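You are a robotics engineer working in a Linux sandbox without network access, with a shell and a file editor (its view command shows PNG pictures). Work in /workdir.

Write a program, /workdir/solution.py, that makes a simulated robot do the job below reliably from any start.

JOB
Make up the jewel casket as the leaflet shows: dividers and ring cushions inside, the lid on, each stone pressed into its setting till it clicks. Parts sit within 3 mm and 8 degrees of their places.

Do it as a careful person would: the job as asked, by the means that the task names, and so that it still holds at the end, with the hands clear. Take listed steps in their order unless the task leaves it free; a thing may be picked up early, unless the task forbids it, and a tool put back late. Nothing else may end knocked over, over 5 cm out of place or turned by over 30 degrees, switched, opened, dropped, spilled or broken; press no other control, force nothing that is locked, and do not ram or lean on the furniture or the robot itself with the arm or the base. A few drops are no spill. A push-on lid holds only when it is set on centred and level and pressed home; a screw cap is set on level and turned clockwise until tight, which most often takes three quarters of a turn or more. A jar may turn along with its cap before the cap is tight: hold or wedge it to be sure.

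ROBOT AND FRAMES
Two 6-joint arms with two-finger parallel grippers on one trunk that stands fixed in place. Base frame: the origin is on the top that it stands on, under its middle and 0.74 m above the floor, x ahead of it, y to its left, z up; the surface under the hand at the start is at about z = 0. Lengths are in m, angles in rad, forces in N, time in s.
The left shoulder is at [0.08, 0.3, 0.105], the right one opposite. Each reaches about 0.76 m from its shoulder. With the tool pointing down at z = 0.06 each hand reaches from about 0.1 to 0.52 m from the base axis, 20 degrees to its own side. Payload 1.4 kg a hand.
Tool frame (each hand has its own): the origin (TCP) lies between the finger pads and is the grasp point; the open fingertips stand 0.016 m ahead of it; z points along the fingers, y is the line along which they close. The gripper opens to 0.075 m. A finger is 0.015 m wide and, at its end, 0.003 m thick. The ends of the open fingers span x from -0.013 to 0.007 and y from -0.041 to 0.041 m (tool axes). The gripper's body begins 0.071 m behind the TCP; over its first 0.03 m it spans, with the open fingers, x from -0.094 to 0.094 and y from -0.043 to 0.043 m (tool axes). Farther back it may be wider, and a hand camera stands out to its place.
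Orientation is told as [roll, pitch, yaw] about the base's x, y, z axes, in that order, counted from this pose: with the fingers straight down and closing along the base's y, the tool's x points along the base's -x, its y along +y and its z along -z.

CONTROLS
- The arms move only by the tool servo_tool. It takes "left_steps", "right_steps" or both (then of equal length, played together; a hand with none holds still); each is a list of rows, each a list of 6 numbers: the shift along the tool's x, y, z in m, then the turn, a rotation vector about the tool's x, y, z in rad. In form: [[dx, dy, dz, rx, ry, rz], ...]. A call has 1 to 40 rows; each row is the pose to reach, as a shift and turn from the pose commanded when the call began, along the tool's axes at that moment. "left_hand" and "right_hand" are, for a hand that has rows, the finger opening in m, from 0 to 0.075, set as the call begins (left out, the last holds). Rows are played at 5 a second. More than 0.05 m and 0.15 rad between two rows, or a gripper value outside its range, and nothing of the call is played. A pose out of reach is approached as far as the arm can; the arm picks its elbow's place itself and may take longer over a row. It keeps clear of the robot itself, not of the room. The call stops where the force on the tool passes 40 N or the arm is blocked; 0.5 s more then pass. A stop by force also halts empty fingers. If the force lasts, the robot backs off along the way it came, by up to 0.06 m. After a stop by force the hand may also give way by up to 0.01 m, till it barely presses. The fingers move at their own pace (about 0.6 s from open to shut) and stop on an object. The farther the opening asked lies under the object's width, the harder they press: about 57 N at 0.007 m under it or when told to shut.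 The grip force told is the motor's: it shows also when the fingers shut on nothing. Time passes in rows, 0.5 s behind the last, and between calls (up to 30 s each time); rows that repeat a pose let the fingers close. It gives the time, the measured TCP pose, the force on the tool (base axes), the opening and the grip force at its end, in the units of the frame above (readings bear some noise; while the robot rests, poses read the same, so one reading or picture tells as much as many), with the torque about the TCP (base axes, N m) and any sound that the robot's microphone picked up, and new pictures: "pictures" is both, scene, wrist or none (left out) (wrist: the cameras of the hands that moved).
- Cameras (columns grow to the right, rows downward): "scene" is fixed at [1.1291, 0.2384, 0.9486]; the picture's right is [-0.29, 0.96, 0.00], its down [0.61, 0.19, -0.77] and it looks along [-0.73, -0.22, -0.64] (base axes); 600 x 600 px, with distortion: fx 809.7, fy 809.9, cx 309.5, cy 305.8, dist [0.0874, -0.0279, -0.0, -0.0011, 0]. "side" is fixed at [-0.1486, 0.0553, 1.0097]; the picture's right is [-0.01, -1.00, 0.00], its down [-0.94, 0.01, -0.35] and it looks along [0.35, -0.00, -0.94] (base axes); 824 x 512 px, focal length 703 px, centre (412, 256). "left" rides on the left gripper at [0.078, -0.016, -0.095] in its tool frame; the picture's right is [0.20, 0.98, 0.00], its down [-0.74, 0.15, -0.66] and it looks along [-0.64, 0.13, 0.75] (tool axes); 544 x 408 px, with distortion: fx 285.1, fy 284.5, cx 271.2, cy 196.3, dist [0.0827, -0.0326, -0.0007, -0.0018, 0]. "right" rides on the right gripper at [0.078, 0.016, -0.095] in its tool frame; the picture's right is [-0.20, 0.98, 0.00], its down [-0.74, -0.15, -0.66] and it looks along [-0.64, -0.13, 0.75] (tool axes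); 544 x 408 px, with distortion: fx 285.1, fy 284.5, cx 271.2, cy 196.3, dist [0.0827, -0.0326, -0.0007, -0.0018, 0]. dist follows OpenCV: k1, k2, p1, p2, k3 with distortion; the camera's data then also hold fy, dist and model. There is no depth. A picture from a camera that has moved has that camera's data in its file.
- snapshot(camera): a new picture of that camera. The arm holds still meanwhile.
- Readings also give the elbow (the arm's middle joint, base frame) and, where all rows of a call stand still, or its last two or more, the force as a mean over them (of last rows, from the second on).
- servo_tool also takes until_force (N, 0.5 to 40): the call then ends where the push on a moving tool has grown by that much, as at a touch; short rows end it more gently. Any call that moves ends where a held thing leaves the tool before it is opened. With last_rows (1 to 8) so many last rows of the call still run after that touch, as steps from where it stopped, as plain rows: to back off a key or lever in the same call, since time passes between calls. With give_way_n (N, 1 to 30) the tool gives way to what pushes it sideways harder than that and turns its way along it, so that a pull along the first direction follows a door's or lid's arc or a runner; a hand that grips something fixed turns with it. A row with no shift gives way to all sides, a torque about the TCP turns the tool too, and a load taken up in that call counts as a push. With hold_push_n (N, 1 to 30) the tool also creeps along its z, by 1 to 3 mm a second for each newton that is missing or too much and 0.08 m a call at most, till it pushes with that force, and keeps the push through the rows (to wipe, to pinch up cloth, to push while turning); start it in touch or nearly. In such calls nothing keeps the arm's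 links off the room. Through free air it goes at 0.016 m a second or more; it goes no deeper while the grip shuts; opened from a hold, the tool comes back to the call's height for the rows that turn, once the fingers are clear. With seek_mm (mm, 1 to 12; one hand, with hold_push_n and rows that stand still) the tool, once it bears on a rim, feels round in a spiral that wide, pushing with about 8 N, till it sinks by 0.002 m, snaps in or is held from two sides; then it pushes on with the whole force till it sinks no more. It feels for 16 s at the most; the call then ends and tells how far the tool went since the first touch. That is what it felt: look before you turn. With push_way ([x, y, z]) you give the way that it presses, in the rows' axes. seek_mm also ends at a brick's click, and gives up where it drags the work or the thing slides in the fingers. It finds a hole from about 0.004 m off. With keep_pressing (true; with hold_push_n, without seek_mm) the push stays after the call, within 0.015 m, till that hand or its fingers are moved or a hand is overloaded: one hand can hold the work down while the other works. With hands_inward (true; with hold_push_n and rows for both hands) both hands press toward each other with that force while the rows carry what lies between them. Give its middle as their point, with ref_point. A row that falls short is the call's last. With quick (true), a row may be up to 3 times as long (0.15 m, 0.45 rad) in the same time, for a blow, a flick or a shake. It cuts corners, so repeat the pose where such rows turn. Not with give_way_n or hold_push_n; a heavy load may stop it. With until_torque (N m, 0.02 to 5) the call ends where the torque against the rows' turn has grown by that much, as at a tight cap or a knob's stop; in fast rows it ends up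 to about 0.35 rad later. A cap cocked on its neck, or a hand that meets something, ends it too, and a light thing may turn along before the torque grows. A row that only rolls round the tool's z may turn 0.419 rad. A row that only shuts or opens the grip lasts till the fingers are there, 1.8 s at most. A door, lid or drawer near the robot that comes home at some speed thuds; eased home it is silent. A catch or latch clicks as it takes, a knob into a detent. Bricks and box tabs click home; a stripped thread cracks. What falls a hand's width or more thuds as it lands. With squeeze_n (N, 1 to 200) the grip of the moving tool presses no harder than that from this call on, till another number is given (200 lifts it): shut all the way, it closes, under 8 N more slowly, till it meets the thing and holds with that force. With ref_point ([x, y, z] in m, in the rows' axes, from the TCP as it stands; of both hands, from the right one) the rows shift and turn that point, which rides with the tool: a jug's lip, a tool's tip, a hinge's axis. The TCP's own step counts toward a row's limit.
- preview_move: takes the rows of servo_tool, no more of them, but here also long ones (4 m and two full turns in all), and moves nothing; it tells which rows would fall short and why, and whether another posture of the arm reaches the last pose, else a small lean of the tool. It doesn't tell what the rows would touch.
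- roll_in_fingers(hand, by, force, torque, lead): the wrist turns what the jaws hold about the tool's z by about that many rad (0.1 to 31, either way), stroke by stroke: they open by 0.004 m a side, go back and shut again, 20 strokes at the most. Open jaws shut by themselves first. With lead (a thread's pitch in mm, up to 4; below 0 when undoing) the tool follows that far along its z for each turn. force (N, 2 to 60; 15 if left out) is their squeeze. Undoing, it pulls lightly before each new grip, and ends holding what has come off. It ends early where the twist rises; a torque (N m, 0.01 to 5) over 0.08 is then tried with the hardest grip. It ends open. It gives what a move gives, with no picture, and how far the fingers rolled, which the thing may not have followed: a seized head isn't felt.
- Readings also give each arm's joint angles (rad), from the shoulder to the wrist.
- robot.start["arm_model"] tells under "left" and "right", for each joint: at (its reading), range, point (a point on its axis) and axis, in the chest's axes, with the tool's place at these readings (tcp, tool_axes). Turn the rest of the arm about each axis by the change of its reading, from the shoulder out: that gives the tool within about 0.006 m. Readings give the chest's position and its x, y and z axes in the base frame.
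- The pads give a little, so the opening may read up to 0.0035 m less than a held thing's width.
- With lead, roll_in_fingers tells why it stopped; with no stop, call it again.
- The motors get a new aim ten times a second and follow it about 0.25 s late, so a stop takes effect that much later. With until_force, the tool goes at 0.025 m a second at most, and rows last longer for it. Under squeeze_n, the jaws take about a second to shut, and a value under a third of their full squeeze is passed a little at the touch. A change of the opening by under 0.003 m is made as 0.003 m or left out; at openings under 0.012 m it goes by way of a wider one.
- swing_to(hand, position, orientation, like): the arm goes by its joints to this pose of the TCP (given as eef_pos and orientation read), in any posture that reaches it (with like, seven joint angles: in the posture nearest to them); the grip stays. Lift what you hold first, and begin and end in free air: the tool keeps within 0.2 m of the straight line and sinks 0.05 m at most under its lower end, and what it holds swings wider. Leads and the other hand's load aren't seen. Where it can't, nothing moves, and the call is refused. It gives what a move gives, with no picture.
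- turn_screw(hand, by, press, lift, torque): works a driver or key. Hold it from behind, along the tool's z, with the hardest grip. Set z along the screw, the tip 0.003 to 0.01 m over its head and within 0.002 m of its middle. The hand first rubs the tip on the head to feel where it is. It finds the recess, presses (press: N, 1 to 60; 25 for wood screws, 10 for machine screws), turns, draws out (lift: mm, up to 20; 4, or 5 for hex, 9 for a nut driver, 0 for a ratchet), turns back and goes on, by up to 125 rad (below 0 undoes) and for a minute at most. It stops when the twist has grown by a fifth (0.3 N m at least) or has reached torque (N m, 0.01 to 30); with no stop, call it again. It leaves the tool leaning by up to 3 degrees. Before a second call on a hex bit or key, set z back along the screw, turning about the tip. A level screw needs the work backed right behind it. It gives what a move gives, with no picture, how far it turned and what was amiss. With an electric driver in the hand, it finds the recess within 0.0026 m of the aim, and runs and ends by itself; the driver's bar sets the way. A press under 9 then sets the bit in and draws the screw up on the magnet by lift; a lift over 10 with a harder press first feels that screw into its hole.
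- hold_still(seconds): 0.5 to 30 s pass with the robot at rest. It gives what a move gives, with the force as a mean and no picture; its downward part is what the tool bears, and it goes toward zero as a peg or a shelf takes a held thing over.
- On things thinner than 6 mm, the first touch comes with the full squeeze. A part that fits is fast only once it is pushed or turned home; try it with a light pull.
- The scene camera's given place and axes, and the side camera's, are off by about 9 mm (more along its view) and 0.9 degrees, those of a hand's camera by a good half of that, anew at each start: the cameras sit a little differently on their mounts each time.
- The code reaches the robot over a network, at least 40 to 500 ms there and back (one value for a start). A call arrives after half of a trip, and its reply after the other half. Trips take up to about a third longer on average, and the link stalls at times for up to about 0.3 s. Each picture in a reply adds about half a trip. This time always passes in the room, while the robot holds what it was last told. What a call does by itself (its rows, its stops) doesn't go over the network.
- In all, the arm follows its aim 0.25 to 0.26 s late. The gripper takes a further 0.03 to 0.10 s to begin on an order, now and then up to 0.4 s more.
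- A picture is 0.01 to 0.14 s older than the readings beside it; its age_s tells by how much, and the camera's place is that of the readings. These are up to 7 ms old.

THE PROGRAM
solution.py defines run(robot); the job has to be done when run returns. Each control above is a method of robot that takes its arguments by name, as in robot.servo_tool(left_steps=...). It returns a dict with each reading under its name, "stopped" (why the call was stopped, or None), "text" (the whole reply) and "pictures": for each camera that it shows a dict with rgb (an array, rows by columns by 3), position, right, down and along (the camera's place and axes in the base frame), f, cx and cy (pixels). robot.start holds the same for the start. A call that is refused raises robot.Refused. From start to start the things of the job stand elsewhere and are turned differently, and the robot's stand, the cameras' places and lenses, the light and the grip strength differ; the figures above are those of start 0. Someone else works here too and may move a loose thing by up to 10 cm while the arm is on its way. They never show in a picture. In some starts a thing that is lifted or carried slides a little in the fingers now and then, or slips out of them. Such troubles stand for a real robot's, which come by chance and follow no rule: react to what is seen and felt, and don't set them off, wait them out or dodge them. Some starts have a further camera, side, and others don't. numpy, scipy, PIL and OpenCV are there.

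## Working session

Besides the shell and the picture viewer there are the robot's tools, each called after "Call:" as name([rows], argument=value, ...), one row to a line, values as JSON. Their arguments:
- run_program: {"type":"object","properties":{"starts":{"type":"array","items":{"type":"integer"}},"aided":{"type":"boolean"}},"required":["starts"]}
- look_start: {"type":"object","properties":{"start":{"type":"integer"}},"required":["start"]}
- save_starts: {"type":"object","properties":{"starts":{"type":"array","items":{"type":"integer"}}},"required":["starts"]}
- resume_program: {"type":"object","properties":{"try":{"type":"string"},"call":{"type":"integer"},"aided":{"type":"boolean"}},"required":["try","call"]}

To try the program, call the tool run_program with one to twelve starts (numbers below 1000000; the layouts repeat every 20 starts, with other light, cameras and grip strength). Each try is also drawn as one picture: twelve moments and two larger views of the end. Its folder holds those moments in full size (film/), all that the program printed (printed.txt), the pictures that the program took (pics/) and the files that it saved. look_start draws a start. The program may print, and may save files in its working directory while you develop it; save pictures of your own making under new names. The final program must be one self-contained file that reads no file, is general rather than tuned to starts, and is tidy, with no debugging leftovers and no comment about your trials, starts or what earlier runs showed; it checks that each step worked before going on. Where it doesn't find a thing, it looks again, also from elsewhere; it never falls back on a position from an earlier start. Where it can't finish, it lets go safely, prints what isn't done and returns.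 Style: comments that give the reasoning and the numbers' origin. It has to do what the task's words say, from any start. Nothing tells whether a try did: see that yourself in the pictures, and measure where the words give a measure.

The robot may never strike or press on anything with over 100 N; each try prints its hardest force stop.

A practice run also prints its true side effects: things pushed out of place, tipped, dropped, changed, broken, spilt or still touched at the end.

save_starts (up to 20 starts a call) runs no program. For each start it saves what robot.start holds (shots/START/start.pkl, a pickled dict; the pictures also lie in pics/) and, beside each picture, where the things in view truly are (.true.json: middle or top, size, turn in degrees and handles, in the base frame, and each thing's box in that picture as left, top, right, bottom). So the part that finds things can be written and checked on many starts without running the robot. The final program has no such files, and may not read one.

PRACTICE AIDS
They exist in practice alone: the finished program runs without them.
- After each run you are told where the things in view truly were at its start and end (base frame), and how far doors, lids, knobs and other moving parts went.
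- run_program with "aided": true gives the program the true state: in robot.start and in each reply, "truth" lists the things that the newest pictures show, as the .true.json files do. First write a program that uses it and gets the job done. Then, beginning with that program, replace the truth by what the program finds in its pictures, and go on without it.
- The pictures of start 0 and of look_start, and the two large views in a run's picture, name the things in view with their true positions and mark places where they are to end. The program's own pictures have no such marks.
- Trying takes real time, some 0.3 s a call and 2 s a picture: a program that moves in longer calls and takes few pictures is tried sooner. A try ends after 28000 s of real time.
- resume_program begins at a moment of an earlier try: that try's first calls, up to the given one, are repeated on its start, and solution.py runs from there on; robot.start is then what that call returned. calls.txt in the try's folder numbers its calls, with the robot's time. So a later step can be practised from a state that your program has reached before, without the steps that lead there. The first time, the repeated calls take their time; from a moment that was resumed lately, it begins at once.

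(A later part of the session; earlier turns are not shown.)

Call:
run_program(starts=[0,4,10,12], aided=true)

```text
start 0: the program ran to its end; ended at 165 s after 79 calls; force stops 0; side effects: none; picture: runs/009_start0/film.png
truly, at the start (base frame, m): long divider middle [0.18, 0.202, 0.023], turned -90.0 degrees; short divider middle [0.275, 0.137, 0.023], turned 0.0 degrees; short divider middle [0.275, 0.192, 0.023], turned 0.0 degrees; ring cushion middle [0.319, 0.34, 0.01], turned 5.0 degrees; ring cushion middle [0.373, 0.263, 0.022], turned 162.0 degrees; casket lid middle [0.317, -0.148, 0.027], turned 165.0 degrees; round turquoise stone middle [0.171, -0.193, 0.019], turned -165.0 degrees; round turquoise stone middle [0.12, 0.004, 0.007], turned -2.0 degrees; round turquoise stone middle [0.334, 0.015, 0.019], turned -134.0 degrees; round turquoise stone middle [0.39, -0.327, 0.007], turned 124.0 degrees; oval carnelian stone middle [0.116, -0.094, 0.007], turned 39.0 degrees; oval carnelian stone middle [0.164, -0.317, 0.007], turned 158.0 degrees; square lapis stone middle [0.252, -0.278, 0.019], turned -131.0 degrees; square lapis stone middle [0.357, -0.276, 0.019], turned -128.0 degrees; round amethyst stone middle [0.431, -0.275, 0.008], turned -115.0 degrees; casket leaflet middle [0.511, 0.033, 0.133], turned -90.0 degrees
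truly, at the end (base frame, m): long divider middle [0.18, 0.202, 0.023], turned -90.0 degrees; short divider middle [0.275, 0.137, 0.023], turned 0.0 degrees; short divider middle [0.275, 0.192, 0.023], turned 0.0 degrees; ring cushion middle [0.319, 0.34, 0.01], turned 5.0 degrees; ring cushion middle [0.373, 0.263, 0.022], turned 162.0 degrees; casket lid middle [0.317, -0.148, 0.027], turned 165.0 degrees; round turquoise stone middle [0.171, -0.193, 0.019], turned -165.0 degrees; round turquoise stone middle [0.12, 0.004, 0.007], turned -2.0 degrees; round turquoise stone middle [0.334, 0.015, 0.019], turned -134.0 degrees; round turquoise stone middle [0.39, -0.327, 0.007], turned 124.0 degrees; oval carnelian stone middle [0.116, -0.094, 0.007], turned 39.0 degrees; oval carnelian stone middle [0.164, -0.317, 0.007], turned 158.0 degrees; square lapis stone middle [0.252, -0.278, 0.019], turned -131.0 degrees; square lapis stone middle [0.357, -0.276, 0.019], turned -128.0 degrees; round amethyst stone middle [0.431, -0.275, 0.008], turned -115.0 degrees; casket body middle [0.265, 0.002, 0.029], turned -90.0 degrees
right gain [1.04 1.07 1.12] 3
left gain [0.89 0.9  0.94] 6
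survey right [ -71.02 -199.62  157.65] n 144 share 0.85 [-1.17 -1.37  0.72 -0.11 -0.33  0.08]
survey right [-80.07  69.12 154.11] n 142 share 0.99 [-2.71  1.72  1.43  0.06  0.26 -0.18]
survey right [  25.9  -301.8   160.59] n 72 share 1.00 [-2.52 -1.06  0.99 -0.1  -0.52  0.14]
survey left [ 15.48 302.3  160.88] n 52 share 0.74 [-1.05  0.18 -0.43  0.07 -0.05 -0.03]
survey left [ 19.31 108.48 160.05] n 180 share 0.94 [-6.46  2.41  1.58 -0.36  0.14 -0.11]
survey left [-86.35 -69.66 157.68] n 200 share 0.97 [ 0.81 -0.02  0.31 -0.17  0.04 -0.01]
survey left [-81.02 302.04 156.35] n 93 share 0.98 [-0.75 -0.67  1.05  0.25  0.03  0.03]
survey right [  20.45 -202.83  158.38] n 149 share 0.93 [-0.29 -0.29  0.64 -0.04 -0.07 -0.04]
survey right [-157.89 -101.68  155.94] n 187 share 0.94 [ 0.6  -0.68  0.89  0.23  0.06  0.11]
calls 80 pics 27 cpu 8

start 4: the program ran to its end; ended at 148 s after 75 calls; force stops 0; side effects: none; picture: runs/009_start4/film.png
truly, at the start (base frame, m): long divider middle [0.23, 0.202, 0.023], turned -90.0 degrees; short divider middle [0.325, 0.137, 0.023], turned 0.0 degrees; short divider middle [0.325, 0.192, 0.023], turned 0.0 degrees; ring cushion middle [0.395, 0.253, 0.022], turned 27.0 degrees; ring cushion middle [0.176, 0.27, 0.018], turned -106.0 degrees; casket lid middle [0.377, -0.173, 0.027], turned -90.0 degrees; round turquoise stone middle [0.146, -0.203, 0.007], turned -80.0 degrees; round turquoise stone middle [0.234, -0.025, 0.019], turned 53.0 degrees; round turquoise stone middle [0.266, -0.132, 0.019], turned -113.0 degrees; round turquoise stone middle [0.259, -0.324, 0.007], turned 69.0 degrees; oval carnelian stone middle [0.2, 0.053, 0.019], turned 51.0 degrees; oval carnelian stone middle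 [0.396, -0.327, 0.007], turned -69.0 degrees; square lapis stone middle [0.301, -0.324, 0.007], turned 124.0 degrees; square lapis stone middle [0.348, -0.337, 0.007], turned 5.0 degrees; round amethyst stone middle [0.445, -0.315, 0.007], turned -147.0 degrees; casket body middle [0.315, 0.002, 0.029], turned -90.0 degrees
truly, at the end (base frame, m): long divider middle [0.23, 0.202, 0.023], turned -90.0 degrees; short divider middle [0.325, 0.137, 0.023], turned 0.0 degrees; short divider middle [0.325, 0.192, 0.023], turned 0.0 degrees; ring cushion middle [0.395, 0.253, 0.022], turned 27.0 degrees; ring cushion middle [0.176, 0.27, 0.018], turned -106.0 degrees; casket lid middle [0.377, -0.173, 0.027], turned -90.0 degrees; round turquoise stone middle [0.146, -0.203, 0.007], turned -80.0 degrees; round turquoise stone middle [0.234, -0.025, 0.019], turned 53.0 degrees; round turquoise stone middle [0.266, -0.132, 0.019], turned -113.0 degrees; round turquoise stone middle [0.259, -0.324, 0.007], turned 69.0 degrees; oval carnelian stone middle [0.2, 0.053, 0.019], turned 51.0 degrees; oval carnelian stone middle [0.396, -0.327, 0.007], turned -69.0 degrees; square lapis stone middle [0.301, -0.324, 0.007], turned 124.0 degrees; square lapis stone middle [0.348, -0.337, 0.007], turned 5.0 degrees; round amethyst stone middle [0.445, -0.315, 0.007], turned -147.0 degrees; casket body middle [0.315, 0.002, 0.029], turned -90.0 degrees
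right gain [1.   1.04 1.02] 3
left gain [0.93 0.97 1.  ] 7
survey left [-68.47 200.15 158.47] n 163 share 0.96 [ 0.61 -1.49  2.84  0.13 -0.25 -0.14]
survey left [-83.04 -72.62 155.87] n 120 share 0.96 [-1.39 -0.85  0.11  0.32 -0.04  0.07]
survey left [-159.76   99.56  156.67] n 181 share 0.81 [ 0.09  0.06 -0.3  -0.08  0.07 -0.  ]
survey right [  24.61 -299.1   159.57] n 71 share 1.00 [ 1.12  6.    0.83 -0.13  0.08  0.09]
survey right [  88.7  -106.12  156.84] n 187 share 0.94 [-0.54 -0.45  2.   -0.59 -0.34 -0.16]
survey left [ 15.69 202.96 159.51] n 98 share 0.94 [-1.33  0.38 -0.34  0.11 -0.1  -0.1 ]
survey right [  23.45 -298.3   160.54] n 104 share 1.00 [-1.55  0.82  0.33  0.01 -0.18 -0.15]
survey left [ 82.9  204.72 162.13] n 76 share 1.00 [-0.3   0.01 -0.11  0.03 -0.03 -0.06]
survey left [-160.11  -83.28  158.13] n 202 share 0.83 [ 0.63  0.59  0.73 -0.14  0.17  0.05]
calls 76 pics 25 cpu 8

start 10: the program ran to its end; ended at 221 s after 99 calls; force stops 0; side effects: none; picture: runs/009_start10/film.png
truly, at the start (base frame, m): long divider middle [0.23, 0.102, 0.023], turned -90.0 degrees; short divider middle [0.325, 0.037, 0.023], turned 0.0 degrees; short divider middle [0.325, 0.092, 0.023], turned 0.0 degrees; ring cushion middle [0.372, 0.206, 0.022], turned 174.0 degrees; ring cushion middle [0.452, 0.149, 0.018], turned -12.0 degrees; casket lid middle [0.377, -0.273, 0.027], turned -90.0 degrees; round turquoise stone middle [0.228, 0.001, 0.019], turned 140.0 degrees; round turquoise stone middle [0.147, -0.268, 0.007], turned 180.0 degrees; round turquoise stone middle [0.287, -0.427, 0.007], turned -132.0 degrees; round turquoise stone middle [0.329, -0.447, 0.007], turned 180.0 degrees; oval carnelian stone middle [0.168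, -0.185, 0.007], turned 48.0 degrees; oval carnelian stone middle [0.41, -0.434, 0.007], turned -143.0 degrees; square lapis stone middle [0.389, 0.011, 0.019], turned 85.0 degrees; square lapis stone middle [0.284, -0.194, 0.019], turned -135.0 degrees; round amethyst stone middle [0.468, -0.388, 0.008], turned 161.0 degrees; casket body middle [0.315, -0.098, 0.029], turned -90.0 degrees
truly, at the end (base frame, m): long divider middle [0.23, 0.102, 0.023], turned -90.0 degrees; short divider middle [0.325, 0.037, 0.023], turned 0.0 degrees; short divider middle [0.325, 0.092, 0.023], turned 0.0 degrees; ring cushion middle [0.372, 0.206, 0.022], turned 174.0 degrees; ring cushion middle [0.452, 0.149, 0.018], turned -12.0 degrees; casket lid middle [0.377, -0.273, 0.027], turned -90.0 degrees; round turquoise stone middle [0.228, 0.001, 0.019], turned 140.0 degrees; round turquoise stone middle [0.147, -0.268, 0.007], turned 180.0 degrees; round turquoise stone middle [0.287, -0.427, 0.007], turned -132.0 degrees; round turquoise stone middle [0.329, -0.447, 0.007], turned 180.0 degrees; oval carnelian stone middle [0.168, -0.185, 0.007], turned 48.0 degrees; oval carnelian stone middle [0.41, -0.434, 0.007], turned -143.0 degrees; square lapis stone middle [0.389, 0.011, 0.019], turned 85.0 degrees; square lapis stone middle [0.284, -0.194, 0.019], turned -135.0 degrees; round amethyst stone middle [0.468, -0.388, 0.008], turned 161.0 degrees; casket body middle [0.315, -0.098, 0.029], turned -90.0 degrees
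right gain [0.92 0.98 0.99] 3
left gain [0.96 0.94 0.95] 7
survey left [-61.92 204.05 158.83] n 156 share 0.91 [-4.05  5.82  2.71 -0.54 -0.32 -0.23]
survey right [ -76.05 -295.42  158.05] n 101 share 0.98 [ 1.06  6.26  0.87 -0.17 -0.79  0.17]
survey right [-159.27  185.3   156.54] n 135 share 0.99 [-0.16 -0.77  2.61 -0.07 -0.31 -0.04]
survey right [ 17.79 -98.37 160.2 ] n 213 share 0.99 [-0.78 -0.17  0.33  0.1  -0.01 -0.08]
survey right [  13.   -299.17  159.85] n 76 share 1.00 [ 0.24 -0.51  0.32  0.1   0.11  0.02]
survey right [ 13.93  85.66 161.96] n 200 share 0.91 [-0.63  0.08 -0.21 -0.06 -0.12  0.03]
survey left [ 98.95 393.02 161.22] n 42 share 0.72 [-3.41  0.79 -0.93  0.13 -0.65 -0.22]
survey left [-74.98 116.04 155.07] n 218 share 0.99 [-0.05 -0.32 -0.06  0.06  0.01 -0.11]
survey left [-54.03 399.09 158.12] n 53 share 0.83 [-0.18 -0.74 -1.25  0.11 -0.49 -0.05]
calls 100 pics 32 cpu 9

start 12: the program ran to its end; ended at 169 s after 90 calls; force stops 0; side effects: none; picture: runs/009_start12/film.png
truly, at the start (base frame, m): long divider middle [0.23, 0.202, 0.023], turned -90.0 degrees; short divider middle [0.325, 0.137, 0.023], turned 0.0 degrees; short divider middle [0.325, 0.192, 0.023], turned 0.0 degrees; ring cushion middle [0.411, 0.336, 0.016], turned 56.0 degrees; ring cushion middle [0.302, 0.284, 0.022], turned -46.0 degrees; casket lid middle [0.377, -0.173, 0.027], turned -90.0 degrees; round turquoise stone middle [0.144, -0.224, 0.007], turned -4.0 degrees; round turquoise stone middle [0.158, -0.141, 0.007], turned -16.0 degrees; round turquoise stone middle [0.379, -0.285, 0.019], turned -91.0 degrees; round turquoise stone middle [0.309, -0.096, 0.019], turned 104.0 degrees; oval carnelian stone middle [0.16, -0.003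, 0.007], turned -66.0 degrees; oval carnelian stone middle [0.39, -0.318, 0.012], turned 93.0 degrees; square lapis stone middle [0.217, -0.336, 0.007], turned -176.0 degrees; square lapis stone middle [0.308, -0.189, 0.019], turned 41.0 degrees; round amethyst stone middle [0.285, -0.334, 0.007], turned 90.0 degrees; casket body middle [0.315, 0.002, 0.029], turned -90.0 degrees
truly, at the end (base frame, m): long divider middle [0.23, 0.202, 0.023], turned -90.0 degrees; short divider middle [0.325, 0.137, 0.023], turned 0.0 degrees; short divider middle [0.325, 0.192, 0.023], turned 0.0 degrees; ring cushion middle [0.411, 0.336, 0.016], turned 56.0 degrees; ring cushion middle [0.302, 0.284, 0.022], turned -46.0 degrees; casket lid middle [0.377, -0.173, 0.027], turned -90.0 degrees; round turquoise stone middle [0.144, -0.224, 0.007], turned -4.0 degrees; round turquoise stone middle [0.158, -0.141, 0.007], turned -16.0 degrees; round turquoise stone middle [0.379, -0.285, 0.019], turned -91.0 degrees; round turquoise stone middle [0.309, -0.096, 0.019], turned 104.0 degrees; oval carnelian stone middle [0.16, -0.003, 0.007], turned -66.0 degrees; oval carnelian stone middle [0.39, -0.318, 0.012], turned 93.0 degrees; square lapis stone middle [0.217, -0.336, 0.007], turned -176.0 degrees; square lapis stone middle [0.308, -0.189, 0.019], turned 41.0 degrees; round amethyst stone middle [0.285, -0.334, 0.007], turned 90.0 degrees; casket body middle [0.315, 0.002, 0.029], turned -90.0 degrees
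right gain [0.91 0.91 0.88] 3
left gain [0.84 0.83 0.82] 7
survey right [ -75.46 -196.75  156.93] n 158 share 0.91 [ 2.87  6.15  1.71 -0.41 -0.25  0.14]
survey right [-68.38  77.2  156.81] n 133 share 0.91 [ 0.84 -0.48  1.48 -0.65 -0.09 -0.19]
survey left [ 22.88 298.43 160.38] n 67 share 0.92 [ 1.64 -5.06  0.3   0.24  0.22 -0.13]
survey left [ 90.15 105.94 157.39] n 193 share 0.94 [-0.22 -0.19  1.57  0.57 -0.23 -0.05]
survey left [-162.47  -81.61  157.42] n 199 share 0.93 [-0.23  0.6   0.68 -0.11 -0.08  0.09]
survey right [   5.53 -295.73  162.29] n 74 share 1.00 [-1.59 -0.57 -1.92 -0.23 -0.08 -0.02]
survey right [  12.23 -203.98  158.65] n 156 share 0.96 [-0.5  -0.6   0.8  -0.04  0.06  0.07]
survey left [ 22.16 299.35 158.14] n 106 share 0.97 [-1.1  -0.34 -0.18 -0.06 -0.1  -0.01]
survey left [-64.88 199.44 160.23] n 89 share 0.90 [-0.94 -0.26  0.33 -0.03  0.02 -0.13]
calls 91 pics 29 cpu 9
```

```bash
cd /workdir; ls; ls src dev runs; wc -l src/*
```

```text
__pycache__
dev
pics
runs
shots
solution.py
src
start0
tmp
dev:
ba.py
build.sh
common.py
e1.py
edge.py
err2.py
errm.py
explib.py
fing.py
fric.py
geo.py
kin0.py
logtail.py
mont.py
pics.py
poses.py
x.py
x1.py
x2.py
x3.py
xb.py

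runs:
002_start2
003_start0
004_start0
005_start10
005_start15
005_start3
005_start4
005_start5
006_start3
007_start0
008_start8
009_start0
009_start10
009_start12
009_start4

src:
10_shapes.py
20_vision.py
30_model.py
40_arm.py
60_bench.py
  185 src/10_shapes.py
  285 src/20_vision.py
  156 src/30_model.py
  250 src/40_arm.py
  122 src/60_bench.py
  998 total
```

```bash
cd /workdir; cat src/10_shapes.py src/20_vision.py
```

```text
"""Makes up the jewel casket in the leaflet's order, guided by the two hand cameras.

The arms' readings are some degrees and millimetres off, while the parts fit to about half a
millimetre. So every picture is matched against the outlines of the bench, which calibrates
the arm that took it, and every part is steered by where it is seen to be.

All places are in the bench frame: its origin lies on the table under the middle of the
casket's wooden frame, x runs across the mat toward the leaflet, y along the mat toward the
dividers, z up. Poses are 4 x 4 matrices; a twist is a shift followed by a rotation vector.
"""
import copy
import itertools

import cv2
import numpy as np
from scipy.spatial.transform import Rotation

MM = 0.001
DEG = np.pi / 180
UP = np.array([0.0, 0.0, 1.0])


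# ---------------------------------------------------------------- poses

def pose(position=(0, 0, 0), turn=(0, 0, 0)):
    """The pose with this position and rotation vector."""
    matrix = np.eye(4)
    matrix[:3, :3] = cv2.Rodrigues(np.asarray(turn, float))[0]
    matrix[:3, 3] = position
    return matrix


def from_twist(twist):
    return pose(twist[:3], twist[3:])


def to_twist(matrix):
    return np.r_[matrix[:3, 3], Rotation.from_matrix(matrix[:3, :3]).as_rotvec()]


def inverse(matrix):
    result = np.eye(4)
    result[:3, :3] = matrix[:3, :3].T
    result[:3, 3] = -matrix[:3, 3] @ matrix[:3, :3]
    return result


def apply(matrix, points):
    return np.asarray(points, float) @ matrix[:3, :3].T + matrix[:3, 3]


def flat(x, y, z=0.0, yaw=0.0):
    """A level pose."""
    return pose((x, y, z), (0, 0, yaw))


def yaw_of(matrix):
    return np.arctan2(matrix[1, 0] - matrix[0, 1], matrix[0, 0] + matrix[1, 1])


def tilt_of(matrix):
    return np.arccos(np.clip(matrix[2, 2], -1, 1))


def unit(vector):
    return vector / (np.linalg.norm(vector, axis=-1, keepdims=True) + 1e-12)


def spread(shift, turn):
    """The covariance of a twist from its standard deviations (numbers or triples)."""
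    return np.diag(np.r_[np.broadcast_to(shift, 3), np.broadcast_to(turn, 3)] ** 2)


def carry_twist(matrix):
    """The 6 x 6 map of a small twist about a pose's own axes to one about its parent's."""
    turn, (x, y, z) = matrix[:3, :3], matrix[:3, 3]
    lever = np.array([[0, -z, y], [z, 0, -x], [-y, x, 0]])
    return np.block([[turn, lever @ turn], [np.zeros((3, 3)), turn]])


# ---------------------------------------------------------------- shapes
# Things are described as convex solids, given by their corners. The sizes (written in mm)
# are those of the kit and of the gripper, measured by triangulation from the hand cameras.

def block(x0, x1, y0, y1, z0, z1):
    return np.array(list(itertools.product((x0, x1), (y0, y1), (z0, z1))), float) * MM


def oval(a, b, count=32):
    angle = np.arange(count) * 2 * np.pi / count
    return np.c_[a * np.cos(angle), b * np.sin(angle)]


def cut_square(half, cut):
    return np.array([[sx * (half - cut * k), sy * (half - cut * (1 - k))]
                     for sx in (-1, 1) for sy in (-1, 1) for k in (0, 1)])


def stack(*layers):
    """A solid through several outlines, each given with its height."""
    return np.vstack([np.c_[xy, np.full(len(xy), z)] for xy, z in layers]) * MM


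class Solid:
    """A convex solid, the colour cue that marks its outline, and how far off it can be seen."""

    def __init__(self, corners, cue, sight=0.35, fine=False):
        self.corners, self.cue, self.sight = corners, cue, sight
        self.fine = fine  # so thin that a wide search would take its neighbour for it

    def moved(self, matrix):
        return Solid(apply(matrix, self.corners), self.cue, self.sight, self.fine)


MAT_TOP = 12 * MM
MAT_HALF = np.array([124.5, 309.0]) * MM
MAT_COLOUR = np.array([72.0, 80.0, 74.0])
LEAFLET_LEAN, LEAFLET_LENGTH = 26.5 * DEG, 0.297  # an A3 sheet on an easel, facing the robot
RIM_TOP = 46 * MM
MAT = Solid(block(-124.8, 123.6, -308.9, 308.4, 11.99, 12), 'mat', sight=0.45)
FRAME = Solid(block(-58.2, 58.2, -80.3, 80.3, 12, 21.3), 'wood')
CASKET_BODY = block(-47, 47, -69, 69, 12, 46)
OPENING = Solid(block(-43.5, 43.5, -65.6, 65.6, 45.19, 45.2), 'lining')
RIBS = [Solid(corners, 'rib', sight=0.22, fine=True)
        for wall in (-1, 1) for side in (-1, 1) for corners in (
            block(side * 2, side * 4.5, wall * 63.8, wall * 61, 16, 37.7),
            block(wall * 41.7, wall * 38.9, -22 + side * 2, -22 + side * 4.5, 16, 37.7),
            block(wall * 41.7, wall * 38.9, 22 + side * 2, 22 + side * 4.5, 16, 37.7))]

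# The finger as three cross-sections along the tool's z. Each has the corners front inside,
# front outside, rear inside and rear outside, as (x, distance from the pad's face).
FINGER_SECTIONS = [
    (13.4, [(6.9, -0.1), (6.9, 2.9), (-4.5, -0.1), (-4.5, 0.9)]),
    (-6.6, [(7.0, 0.4), (5.3, 6.8), (-21.9, 0.15), (-21.9, 1.15)]),
    (-42.0, [(7.0, 2.8), (7.3, 18.7), (-55.7, 3.1), (-55.7, 4.1)]),
    (-66.0, [(8.0, 4.0), (8.0, 24.0), (-92.0, 4.0), (-92.0, 22.0)]),
]
FINGERTIP = 14.5 * MM  # ahead of the TCP, found by touching the mat
HAND_BODY = np.array(  # the gripper's body as the task gives it, then the wrist behind it
    list(itertools.product(np.linspace(-94, 94, 13), np.linspace(-43, 43, 7), (-71, -105)))
    + list(itertools.product(np.linspace(-90, 0, 4), (-45, 0, 45), (-140, -180, -220)))) * MM
HAND_FACE = block(-94, 0, -60, 60, -72, -66)  # the part of the gripper's body that the camera sees


def finger_solids(gap):
    """Both fingers in the tool frame, each as three solids from the tip back."""
    rings = [np.array([(x, y, z) for x, y in ring]) * MM + (0, gap / 2, 0)
             for z, ring in FINGER_SECTIONS]
    return [Solid(np.vstack(pair) * (1, side, 1), 'finger')
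            for pair in zip(rings, rings[1:]) for side in (-1, 1)]


def hand_points(gap):
    """Points all over the hand, closest together at the fingertips, for finding collisions."""
    rings = np.array([[(x, y, z) for x, y in ring] for z, ring in FINGER_SECTIONS]) * MM
    rings[0, :, 2] = FINGERTIP
    points = []
    for level in (0, 0.15, 0.3, 0.5, 0.75, 1, 1.2, 1.45, 1.7, 2, 2.5, 3):
        k = min(int(level), 2)
        ring = rings[k] + (rings[k + 1] - rings[k]) * (level - k)
        points += [ring[:2] + (ring[2:] - ring[:2]) * share for share in np.linspace(0, 1, 5)]
    finger = np.vstack(points) + (0, gap / 2, 0)
    return np.vstack([finger, finger * (1, -1, 1), HAND_BODY])


class Obstacle:
    """An upright prism with half sizes (a, b) between two heights; round if b is None."""

    def __init__(self, place, a, b, bottom, top):
        self.into = inverse(place)
        self.half, self.radius = ((0, 0), a) if b is None else ((a, b), 0)
        self.middle, self.half_height = (bottom + top) / 2, (top - bottom) / 2

    def distance(self, points):
        local = apply(self.into, points)
        over = np.abs(local[:, :2]) - self.half
        aside = np.linalg.norm(np.maximum(over, 0), axis=1) + np.minimum(over.max(1), 0)
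        aside -= self.radius
        above = np.abs(local[:, 2] - self.middle) - self.half_height
        return (np.hypot(np.maximum(aside, 0), np.maximum(above, 0))
                + np.minimum(np.maximum(aside, above), 0))


def clearance(points, obstacles):
    return min((obstacle.distance(points).min() for obstacle in obstacles), default=1.0)


# ---------------------------------------------------------------- pictures

def log_ratio(rgb, first, second):
    """Colour ratios do not change with shade. The 6 keeps the grain of dark pixels small."""
    return np.log((rgb[..., first] + 6) / (rgb[..., second] + 6))


def redness(rgb):
    return log_ratio(rgb, 0, 1)


def blueness(rgb):
    return log_ratio(rgb, 2, 1)


def is_mat(rgb):
    return (redness(rgb) < 0.02) & (redness(rgb) > -0.3) & (np.abs(blueness(rgb) + 0.06) < 0.2)


# For each cue: a measure that drops from inside an outline to outside, the least drop that
# counts as an edge, and a test of the colours found inside and outside.
CUES = {
    'mat': (lambda c: -redness(c), 0.1, lambda i, o: is_mat(i) & (redness(o) > 0.1)),
    'wood': (redness, 0.1, lambda i, o: is_mat(o) & (redness(i) > 0.1)),
    'lining': (lambda c: -c[..., 0] / 100, 0.15, lambda i, o: blueness(i) > 0.1),
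    'rib': (lambda c: log_ratio(c, 0, 2), 0.12, lambda i, o: blueness(o) > 0.05),
    'finger': (lambda c: -np.log(c.mean(-1) + 6), 0.2, lambda i, o: i.mean(-1) < 90),
    'gold': (lambda c: -blueness(c) + redness(c) / 2, 0.1, lambda i, o: blueness(i) < -0.1),
    'plate': (lambda c: np.log(c[..., 0] + 6), 0.12, lambda i, o: is_mat(o)),
}


class View:
    """A picture from a hand's camera, with its lens and its pose in the bench frame."""

    def __init__(self, picture, gain):
        self.rgb = picture['rgb'].astype(np.float32) * gain.astype(np.float32)
        self.focal = np.array([picture['f'], picture.get('fy', picture['f'])])
        self.centre = np.array([picture['cx'], picture['cy']])
        self.dist = np.asarray(picture.get('dist', np.zeros(5)), float)
        self.camera = np.eye(4)
        self.blocked = np.zeros(self.rgb.shape[:2], np.uint8)

    @property
    def eye(self):
        return self.camera[:3, 3]

    def project(self, points):
        """Pixels of points, by OpenCV's lens model. Points far outside the view stay outside."""
        local = (np.asarray(points, float) - self.eye) @ self.camera[:3, :3]
        xy = local[..., :2] / np.maximum(local[..., 2:], 1e-3)
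        x, y = xy[..., 0], xy[..., 1]
        k1, k2, p1, p2 = self.dist[:4]
        r2 = np.minimum(x * x + y * y, 2.0)
        radial = 1 + k1 * r2 + k2 * r2 * r2
        near = r2 < 2.0
        bent = np.stack([x * radial + near * (2 * p1 * x * y + p2 * (r2 + 2 * x * x)),
                         y * radial + near * (2 * p2 * x * y + p1 * (r2 + 2 * y * y))], -1)
        return np.clip(bent * self.focal + self.centre, -5000, 5000)

    def on_plane(self, pixels, height):
        """The points at this height that the pixels show."""
        bent = ((np.asarray(pixels, float) - self.centre) / self.focal).reshape(-1, 1, 2)
        xy = cv2.undistortPoints(bent, np.eye(3), self.dist)[:, 0]
        rays = np.c_[xy, np.ones(len(xy))] @ self.camera[:3, :3].T
        reach = (height - self.eye[2]) / np.minimum(rays[:, 2], -1e-3)
        return self.eye + rays * reach[:, None]

    def shows(self, pixels, border=4):
        """Which pixels lie in the picture and clear of the hand and of what it holds."""
        rows, columns = self.blocked.shape
        u, v = np.round(pixels[..., 0]).astype(int), np.round(pixels[..., 1]).astype(int)
        inside = (u >= border) & (u < columns - border) & (v >= border) & (v < rows - border)
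        return inside & (self.blocked[np.clip(v, 0, rows - 1), np.clip(u, 0, columns - 1)] == 0)

    def block_out(self, corners, margin=4):
        hull = cv2.convexHull(np.round(self.project(corners)).astype(np.int32))
        cv2.fillConvexPoly(self.blocked, hull, 1)
        cv2.polylines(self.blocked, [hull], True, 1, 2 * margin)

    def sample(self, pixels):
        return cv2.remap(self.rgb, pixels.astype(np.float32), None, cv2.INTER_LINEAR,
                         borderMode=cv2.BORDER_REPLICATE)

    def plan(self, height, centre, half, step):
        """The picture laid on a level plane: colours, where they are valid, and their places."""
        xs, ys = (centre[k] + np.arange(-half[k], half[k], step) for k in (0, 1))
        points = np.stack([*np.meshgrid(xs, ys, indexing='ij'),
                           np.full((len(xs), len(ys)), height)], -1)
        pixels = self.project(points)
        return self.sample(pixels), self.shows(pixels), points


def outline(corners, eye, spacing):
    """Points along the outline of a convex solid, a given angle apart as seen from the eye,
    and the outline's direction at each."""
    rays = corners - eye
    axis = unit(rays.mean(0))
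    if (unit(rays) @ axis).min() < 0.2:  # a wide flat solid right under the eye
        axis = -UP
    across = unit(np.cross(axis, (0.36, 0.48, 0.8)))
    depth = np.maximum(rays @ axis, 1e-3)
    image = np.c_[rays @ across, rays @ np.cross(axis, across)] / depth[:, None]
    order = cv2.convexHull((image * 1000).astype(np.float32), returnPoints=False)[:, 0]
    start = corners[order]
    edge = np.roll(start, -1, 0) - start
    angle = np.linalg.norm(edge, axis=1) / np.linalg.norm(start + edge / 2 - eye, axis=1)
    travelled = np.r_[0, np.cumsum(angle)]
    marks = np.arange(spacing / 2, travelled[-1], spacing)
    k = np.searchsorted(travelled, marks) - 1
    return start[k] + edge[k] * ((marks - travelled[k]) / angle[k])[:, None], unit(edge[k])


def behind_block(points, eye, corners):
    """Which points an axis-aligned block hides from the eye."""
    ray = eye - points + 1e-12
    low = (corners.min(0) + 0.2 * MM - points) / ray
    high = (corners.max(0) - 0.2 * MM - points) / ray
    enter, leave = np.minimum(low, high).max(1), np.maximum(low, high).min(1)
    return (leave > np.maximum(enter, 0)) & (enter < 1)


def find_edges(view, cue, pixels, normals, reach):
    """How far along each normal the cue's edge lies, in pixels, and where one was found."""
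    measure, least, plausible = CUES[cue]
    steps = np.arange(-reach - 3, reach + 3.01, 0.5)
    line = pixels[:, None] + normals[:, None] * steps[:, None]
    along = normals[:, None, ::-1] * (1, -1)
    colours = sum(view.sample(line + along * k) for k in (-1, 0, 1)) / 3
    kernel = np.array([[1, 2, 2, 1, 0, -1, -2, -2, -1]]) / 6
    drop = cv2.filter2D(measure(colours).astype(np.float32), -1, kernel)[:, 6:-6]
    steps = steps[6:-6]
    best = (drop * (1 - 0.4 * (steps / (reach + 1)) ** 2)).argmax(1)
    index = np.arange(len(pixels))
    window = colours[index[:, None], best[:, None] + np.arange(13)]
    inner, outer = window[:, 1:4].mean(1), window[:, -4:-1].mean(1)
    # Blur mixes colours linearly, so the exact place is where their difference changes fastest.
    # Most of the common brightness is left out of it, since shadows lie along many edges.
    common = unit(unit(inner) + unit(outer))
    contrast = inner - outer - 0.7 * common * ((inner - outer) * common).sum(1, keepdims=True)
    slope = np.maximum(-np.diff((window * contrast[:, None]).sum(2)), 0) ** 2
    slope *= np.hanning(14)[1:-1]
    offset = steps[best] + slope @ (np.arange(12) - 5.5) / 2 / (slope.sum(1) + 1e-9)
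    found = (drop[index, best] > least) & (best > 0) & (best < len(steps) - 1)
    return offset, found & plausible(inner, outer)


def match_outline(view, solids, place, reach, hidden=None):
    """Matches the outlines of solids at a place. Gives the model's points, the pixels and normals
    of the edges found for them, and how many points were looked for."""
    eye = apply(inverse(place), view.eye)
    found, sought = [], 0
    for solid in solids:
        if solid.fine and reach > 4:
            continue
        size = np.ptp(solid.corners, axis=0).max()
        points, ways = outline(solid.corners, eye, (2.5 if size < 0.05 else 5) / view.focal[0])
        pixels = view.project(apply(place, points))
        keep = view.shows(pixels) & (np.linalg.norm(points - eye, axis=1) < solid.sight)
        if hidden is not None and keep.any():
            keep &= ~hidden(points, eye, solid)
        if not keep.any():
            continue
        points, ways, pixels = points[keep], ways[keep], pixels[keep]
        normals = unit(view.project(apply(place, points + ways * 1e-4)) - pixels)[:, ::-1] * (1, -1)
        inward = view.project(apply(place, points + (solid.corners.mean(0) - points) * 1e-3))
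        normals *= -np.sign(((inward - pixels) * normals).sum(1, keepdims=True))
        offset, good = find_edges(view, solid.cue, pixels, normals, reach)
        good &= view.shows(pixels + normals * offset[:, None])
        found.append((points[good], (pixels + normals * offset[:, None])[good], normals[good]))
        sought += len(points)
    if not found:
        return np.zeros((0, 3)), np.zeros((0, 2)), np.zeros((0, 2)), 0
    return (*(np.concatenate(column) for column in zip(*found)), sought)


class Fit:
    """The pose that lays the outlines of some solids on the edges in one or more views.

    The guess counts as a measurement with the given covariance. The search narrows from round
    to round (reaches, in pixels). With slack, each view may be off by about that distance.
    Results: place; information, what the edges alone tell of it; count, the number of points
    within a pixel of their edge; share, their part of all points looked for.
    """

    EDGE_NOISE = 0.8  # pixels; thrice the scatter, since neighbouring points err alike

    def __init__(self, views, solids, guess, covariance, reaches, hidden=None, slack=0.0):
        size = 6 + 3 * len(views)
        prior = np.eye(size) / max(slack, 1e-6) ** 2
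        prior[:6, :6] = np.linalg.inv(covariance)
        self.place, shifts = guess, np.zeros((len(views), 3))
        for reach in reaches:
            matches = [match_outline(view, solids, pose(shift) @ self.place, reach, hidden)
                       for view, shift in zip(views, shifts)]
            for _ in range(3):
                normal, gradient, errors = np.zeros((size, size)), np.zeros(size), []
                for k, (view, match) in enumerate(zip(views, matches)):
                    error, slope = self._linearise(view, pose(shifts[k]) @ self.place, *match[:3])
                    rows = np.zeros((len(error), size))
                    rows[:, :6] = slope
                    rows[:, 6 + 3 * k:9 + 3 * k] = slope[:, :3] @ self.place[:3, :3].T
                    weight = 1 / (1 + (error / (reach / 3)) ** 2) ** 2 / self.EDGE_NOISE ** 2
                    normal += rows.T @ (rows * weight[:, None])
                    gradient += rows.T @ (weight * error)
                    errors.append(error)
                state = np.r_[to_twist(inverse(guess) @ self.place), shifts.ravel()]
                step = -np.linalg.solve(normal + prior, gradient + prior @ state)
                self.place = self.place @ from_twist(step[:6])
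                shifts = shifts + step[6:].reshape(-1, 3)
        errors = np.abs(np.concatenate(errors))
        self.shifts = shifts
        self.information = normal[:6, :6]
        self.covariance = np.linalg.inv(normal + prior)[:6, :6]
        self.sought = sum(match[3] for match in matches)
        self.count = int((errors < 1).sum())
        self.share = self.count / max(self.sought, 1)
        self.quality = np.exp(-(errors / 0.7) ** 2).sum() / max(self.sought, 1)

    @staticmethod
    def _linearise(view, place, points, pixels, normals):
        """Each point's distance from its edge, and how that changes with a twist of the place."""
        world = apply(place, points)
        at = view.project(world)
        pull = np.stack([((view.project(world + 1e-5 * axis) - at) * normals).sum(1) / 1e-5
                         for axis in place[:3, :3].T], 1)
        return ((at - pixels) * normals).sum(1), np.c_[pull, np.cross(points, pull)]


def hidden_on_bench(points, eye, solid):
    """The casket hides what lies behind it; its ribs show only through its opening."""
    if solid.cue == 'rib':
        share = (RIM_TOP - points[:, 2:]) / (eye[2] - points[:, 2:])
        return (np.abs(points + (eye - points) * share)[:, :2] > (41 * MM, 63 * MM)).any(1)
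    if solid.corners[:, 2].max() > RIM_TOP - 1.5 * MM:
        return np.zeros(len(points), bool)
    return behind_block(points, eye, CASKET_BODY)


def hidden_on_fingers(points, eye, solid):
    """Only the fingers' long edges and tips are outlines, not the joints between the solids."""
    joints = np.array([z for z, _ in FINGER_SECTIONS[1:]]) * MM
    return (np.abs(points[:, 2:] - joints) < 1.5 * MM).any(1) | (points[:, 2] < -40 * MM)


def best_pattern_match(field, valid, pattern_at, yaws):
    """Slides turned patterns over a plan. Gives the best sum, its cell and its yaw."""
    field = np.where(valid, field, 0).astype(np.float32)
    best = (-np.inf, None, None)
    for yaw in yaws:
        score = cv2.filter2D(field, -1, pattern_at(yaw), borderType=cv2.BORDER_CONSTANT)
        cell = np.unravel_index(score.argmax(), score.shape)
        best = max(best, (float(score[cell]), cell, yaw), key=lambda entry: entry[0])
    return best


def turned_grid(half, step, yaw):
    """The cells of a square pattern, in the axes of a thing turned by yaw."""
    ticks = np.arange(-round(half / step), round(half / step) + 1) * step
    x, y = np.meshgrid(ticks, ticks, indexing='ij')
    return x * np.cos(yaw) + y * np.sin(yaw), y * np.cos(yaw) - x * np.sin(yaw)


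def is_lining(rgb):
    return (blueness(rgb) > 0.22) & (redness(rgb) < 0.05) & (redness(rgb) > -0.45)


def spot_casket(view, centre):
    """Where the blue inside of the casket lies in a view: its pose and the share of it seen."""
    step = 3 * MM
    colours, valid, points = view.plan(RIM_TOP, centre, (0.25, 0.45), step)

    def pattern(yaw):
        x, y = turned_grid(0.095, step, yaw)
        distance = np.maximum(np.abs(x) - 43 * MM, np.abs(y) - 65 * MM)
        return np.where(distance < 0, 1, np.where(distance < 15 * MM, -1, 0)).astype(np.float32)

    score, cell, yaw = best_pattern_match(is_lining(colours) - 0.3, valid, pattern,
                                          np.arange(-32, 33, 4) * DEG)
    x, y = turned_grid(0.095, step, yaw)
    inside = ((np.abs(x) < 43 * MM) & (np.abs(y) < 65 * MM)).astype(np.float32)
    blue = cv2.filter2D((is_lining(colours) & valid).astype(np.float32), -1, inside / inside.sum())
    return flat(*points[cell][:2], 0, yaw), blue[cell]
```

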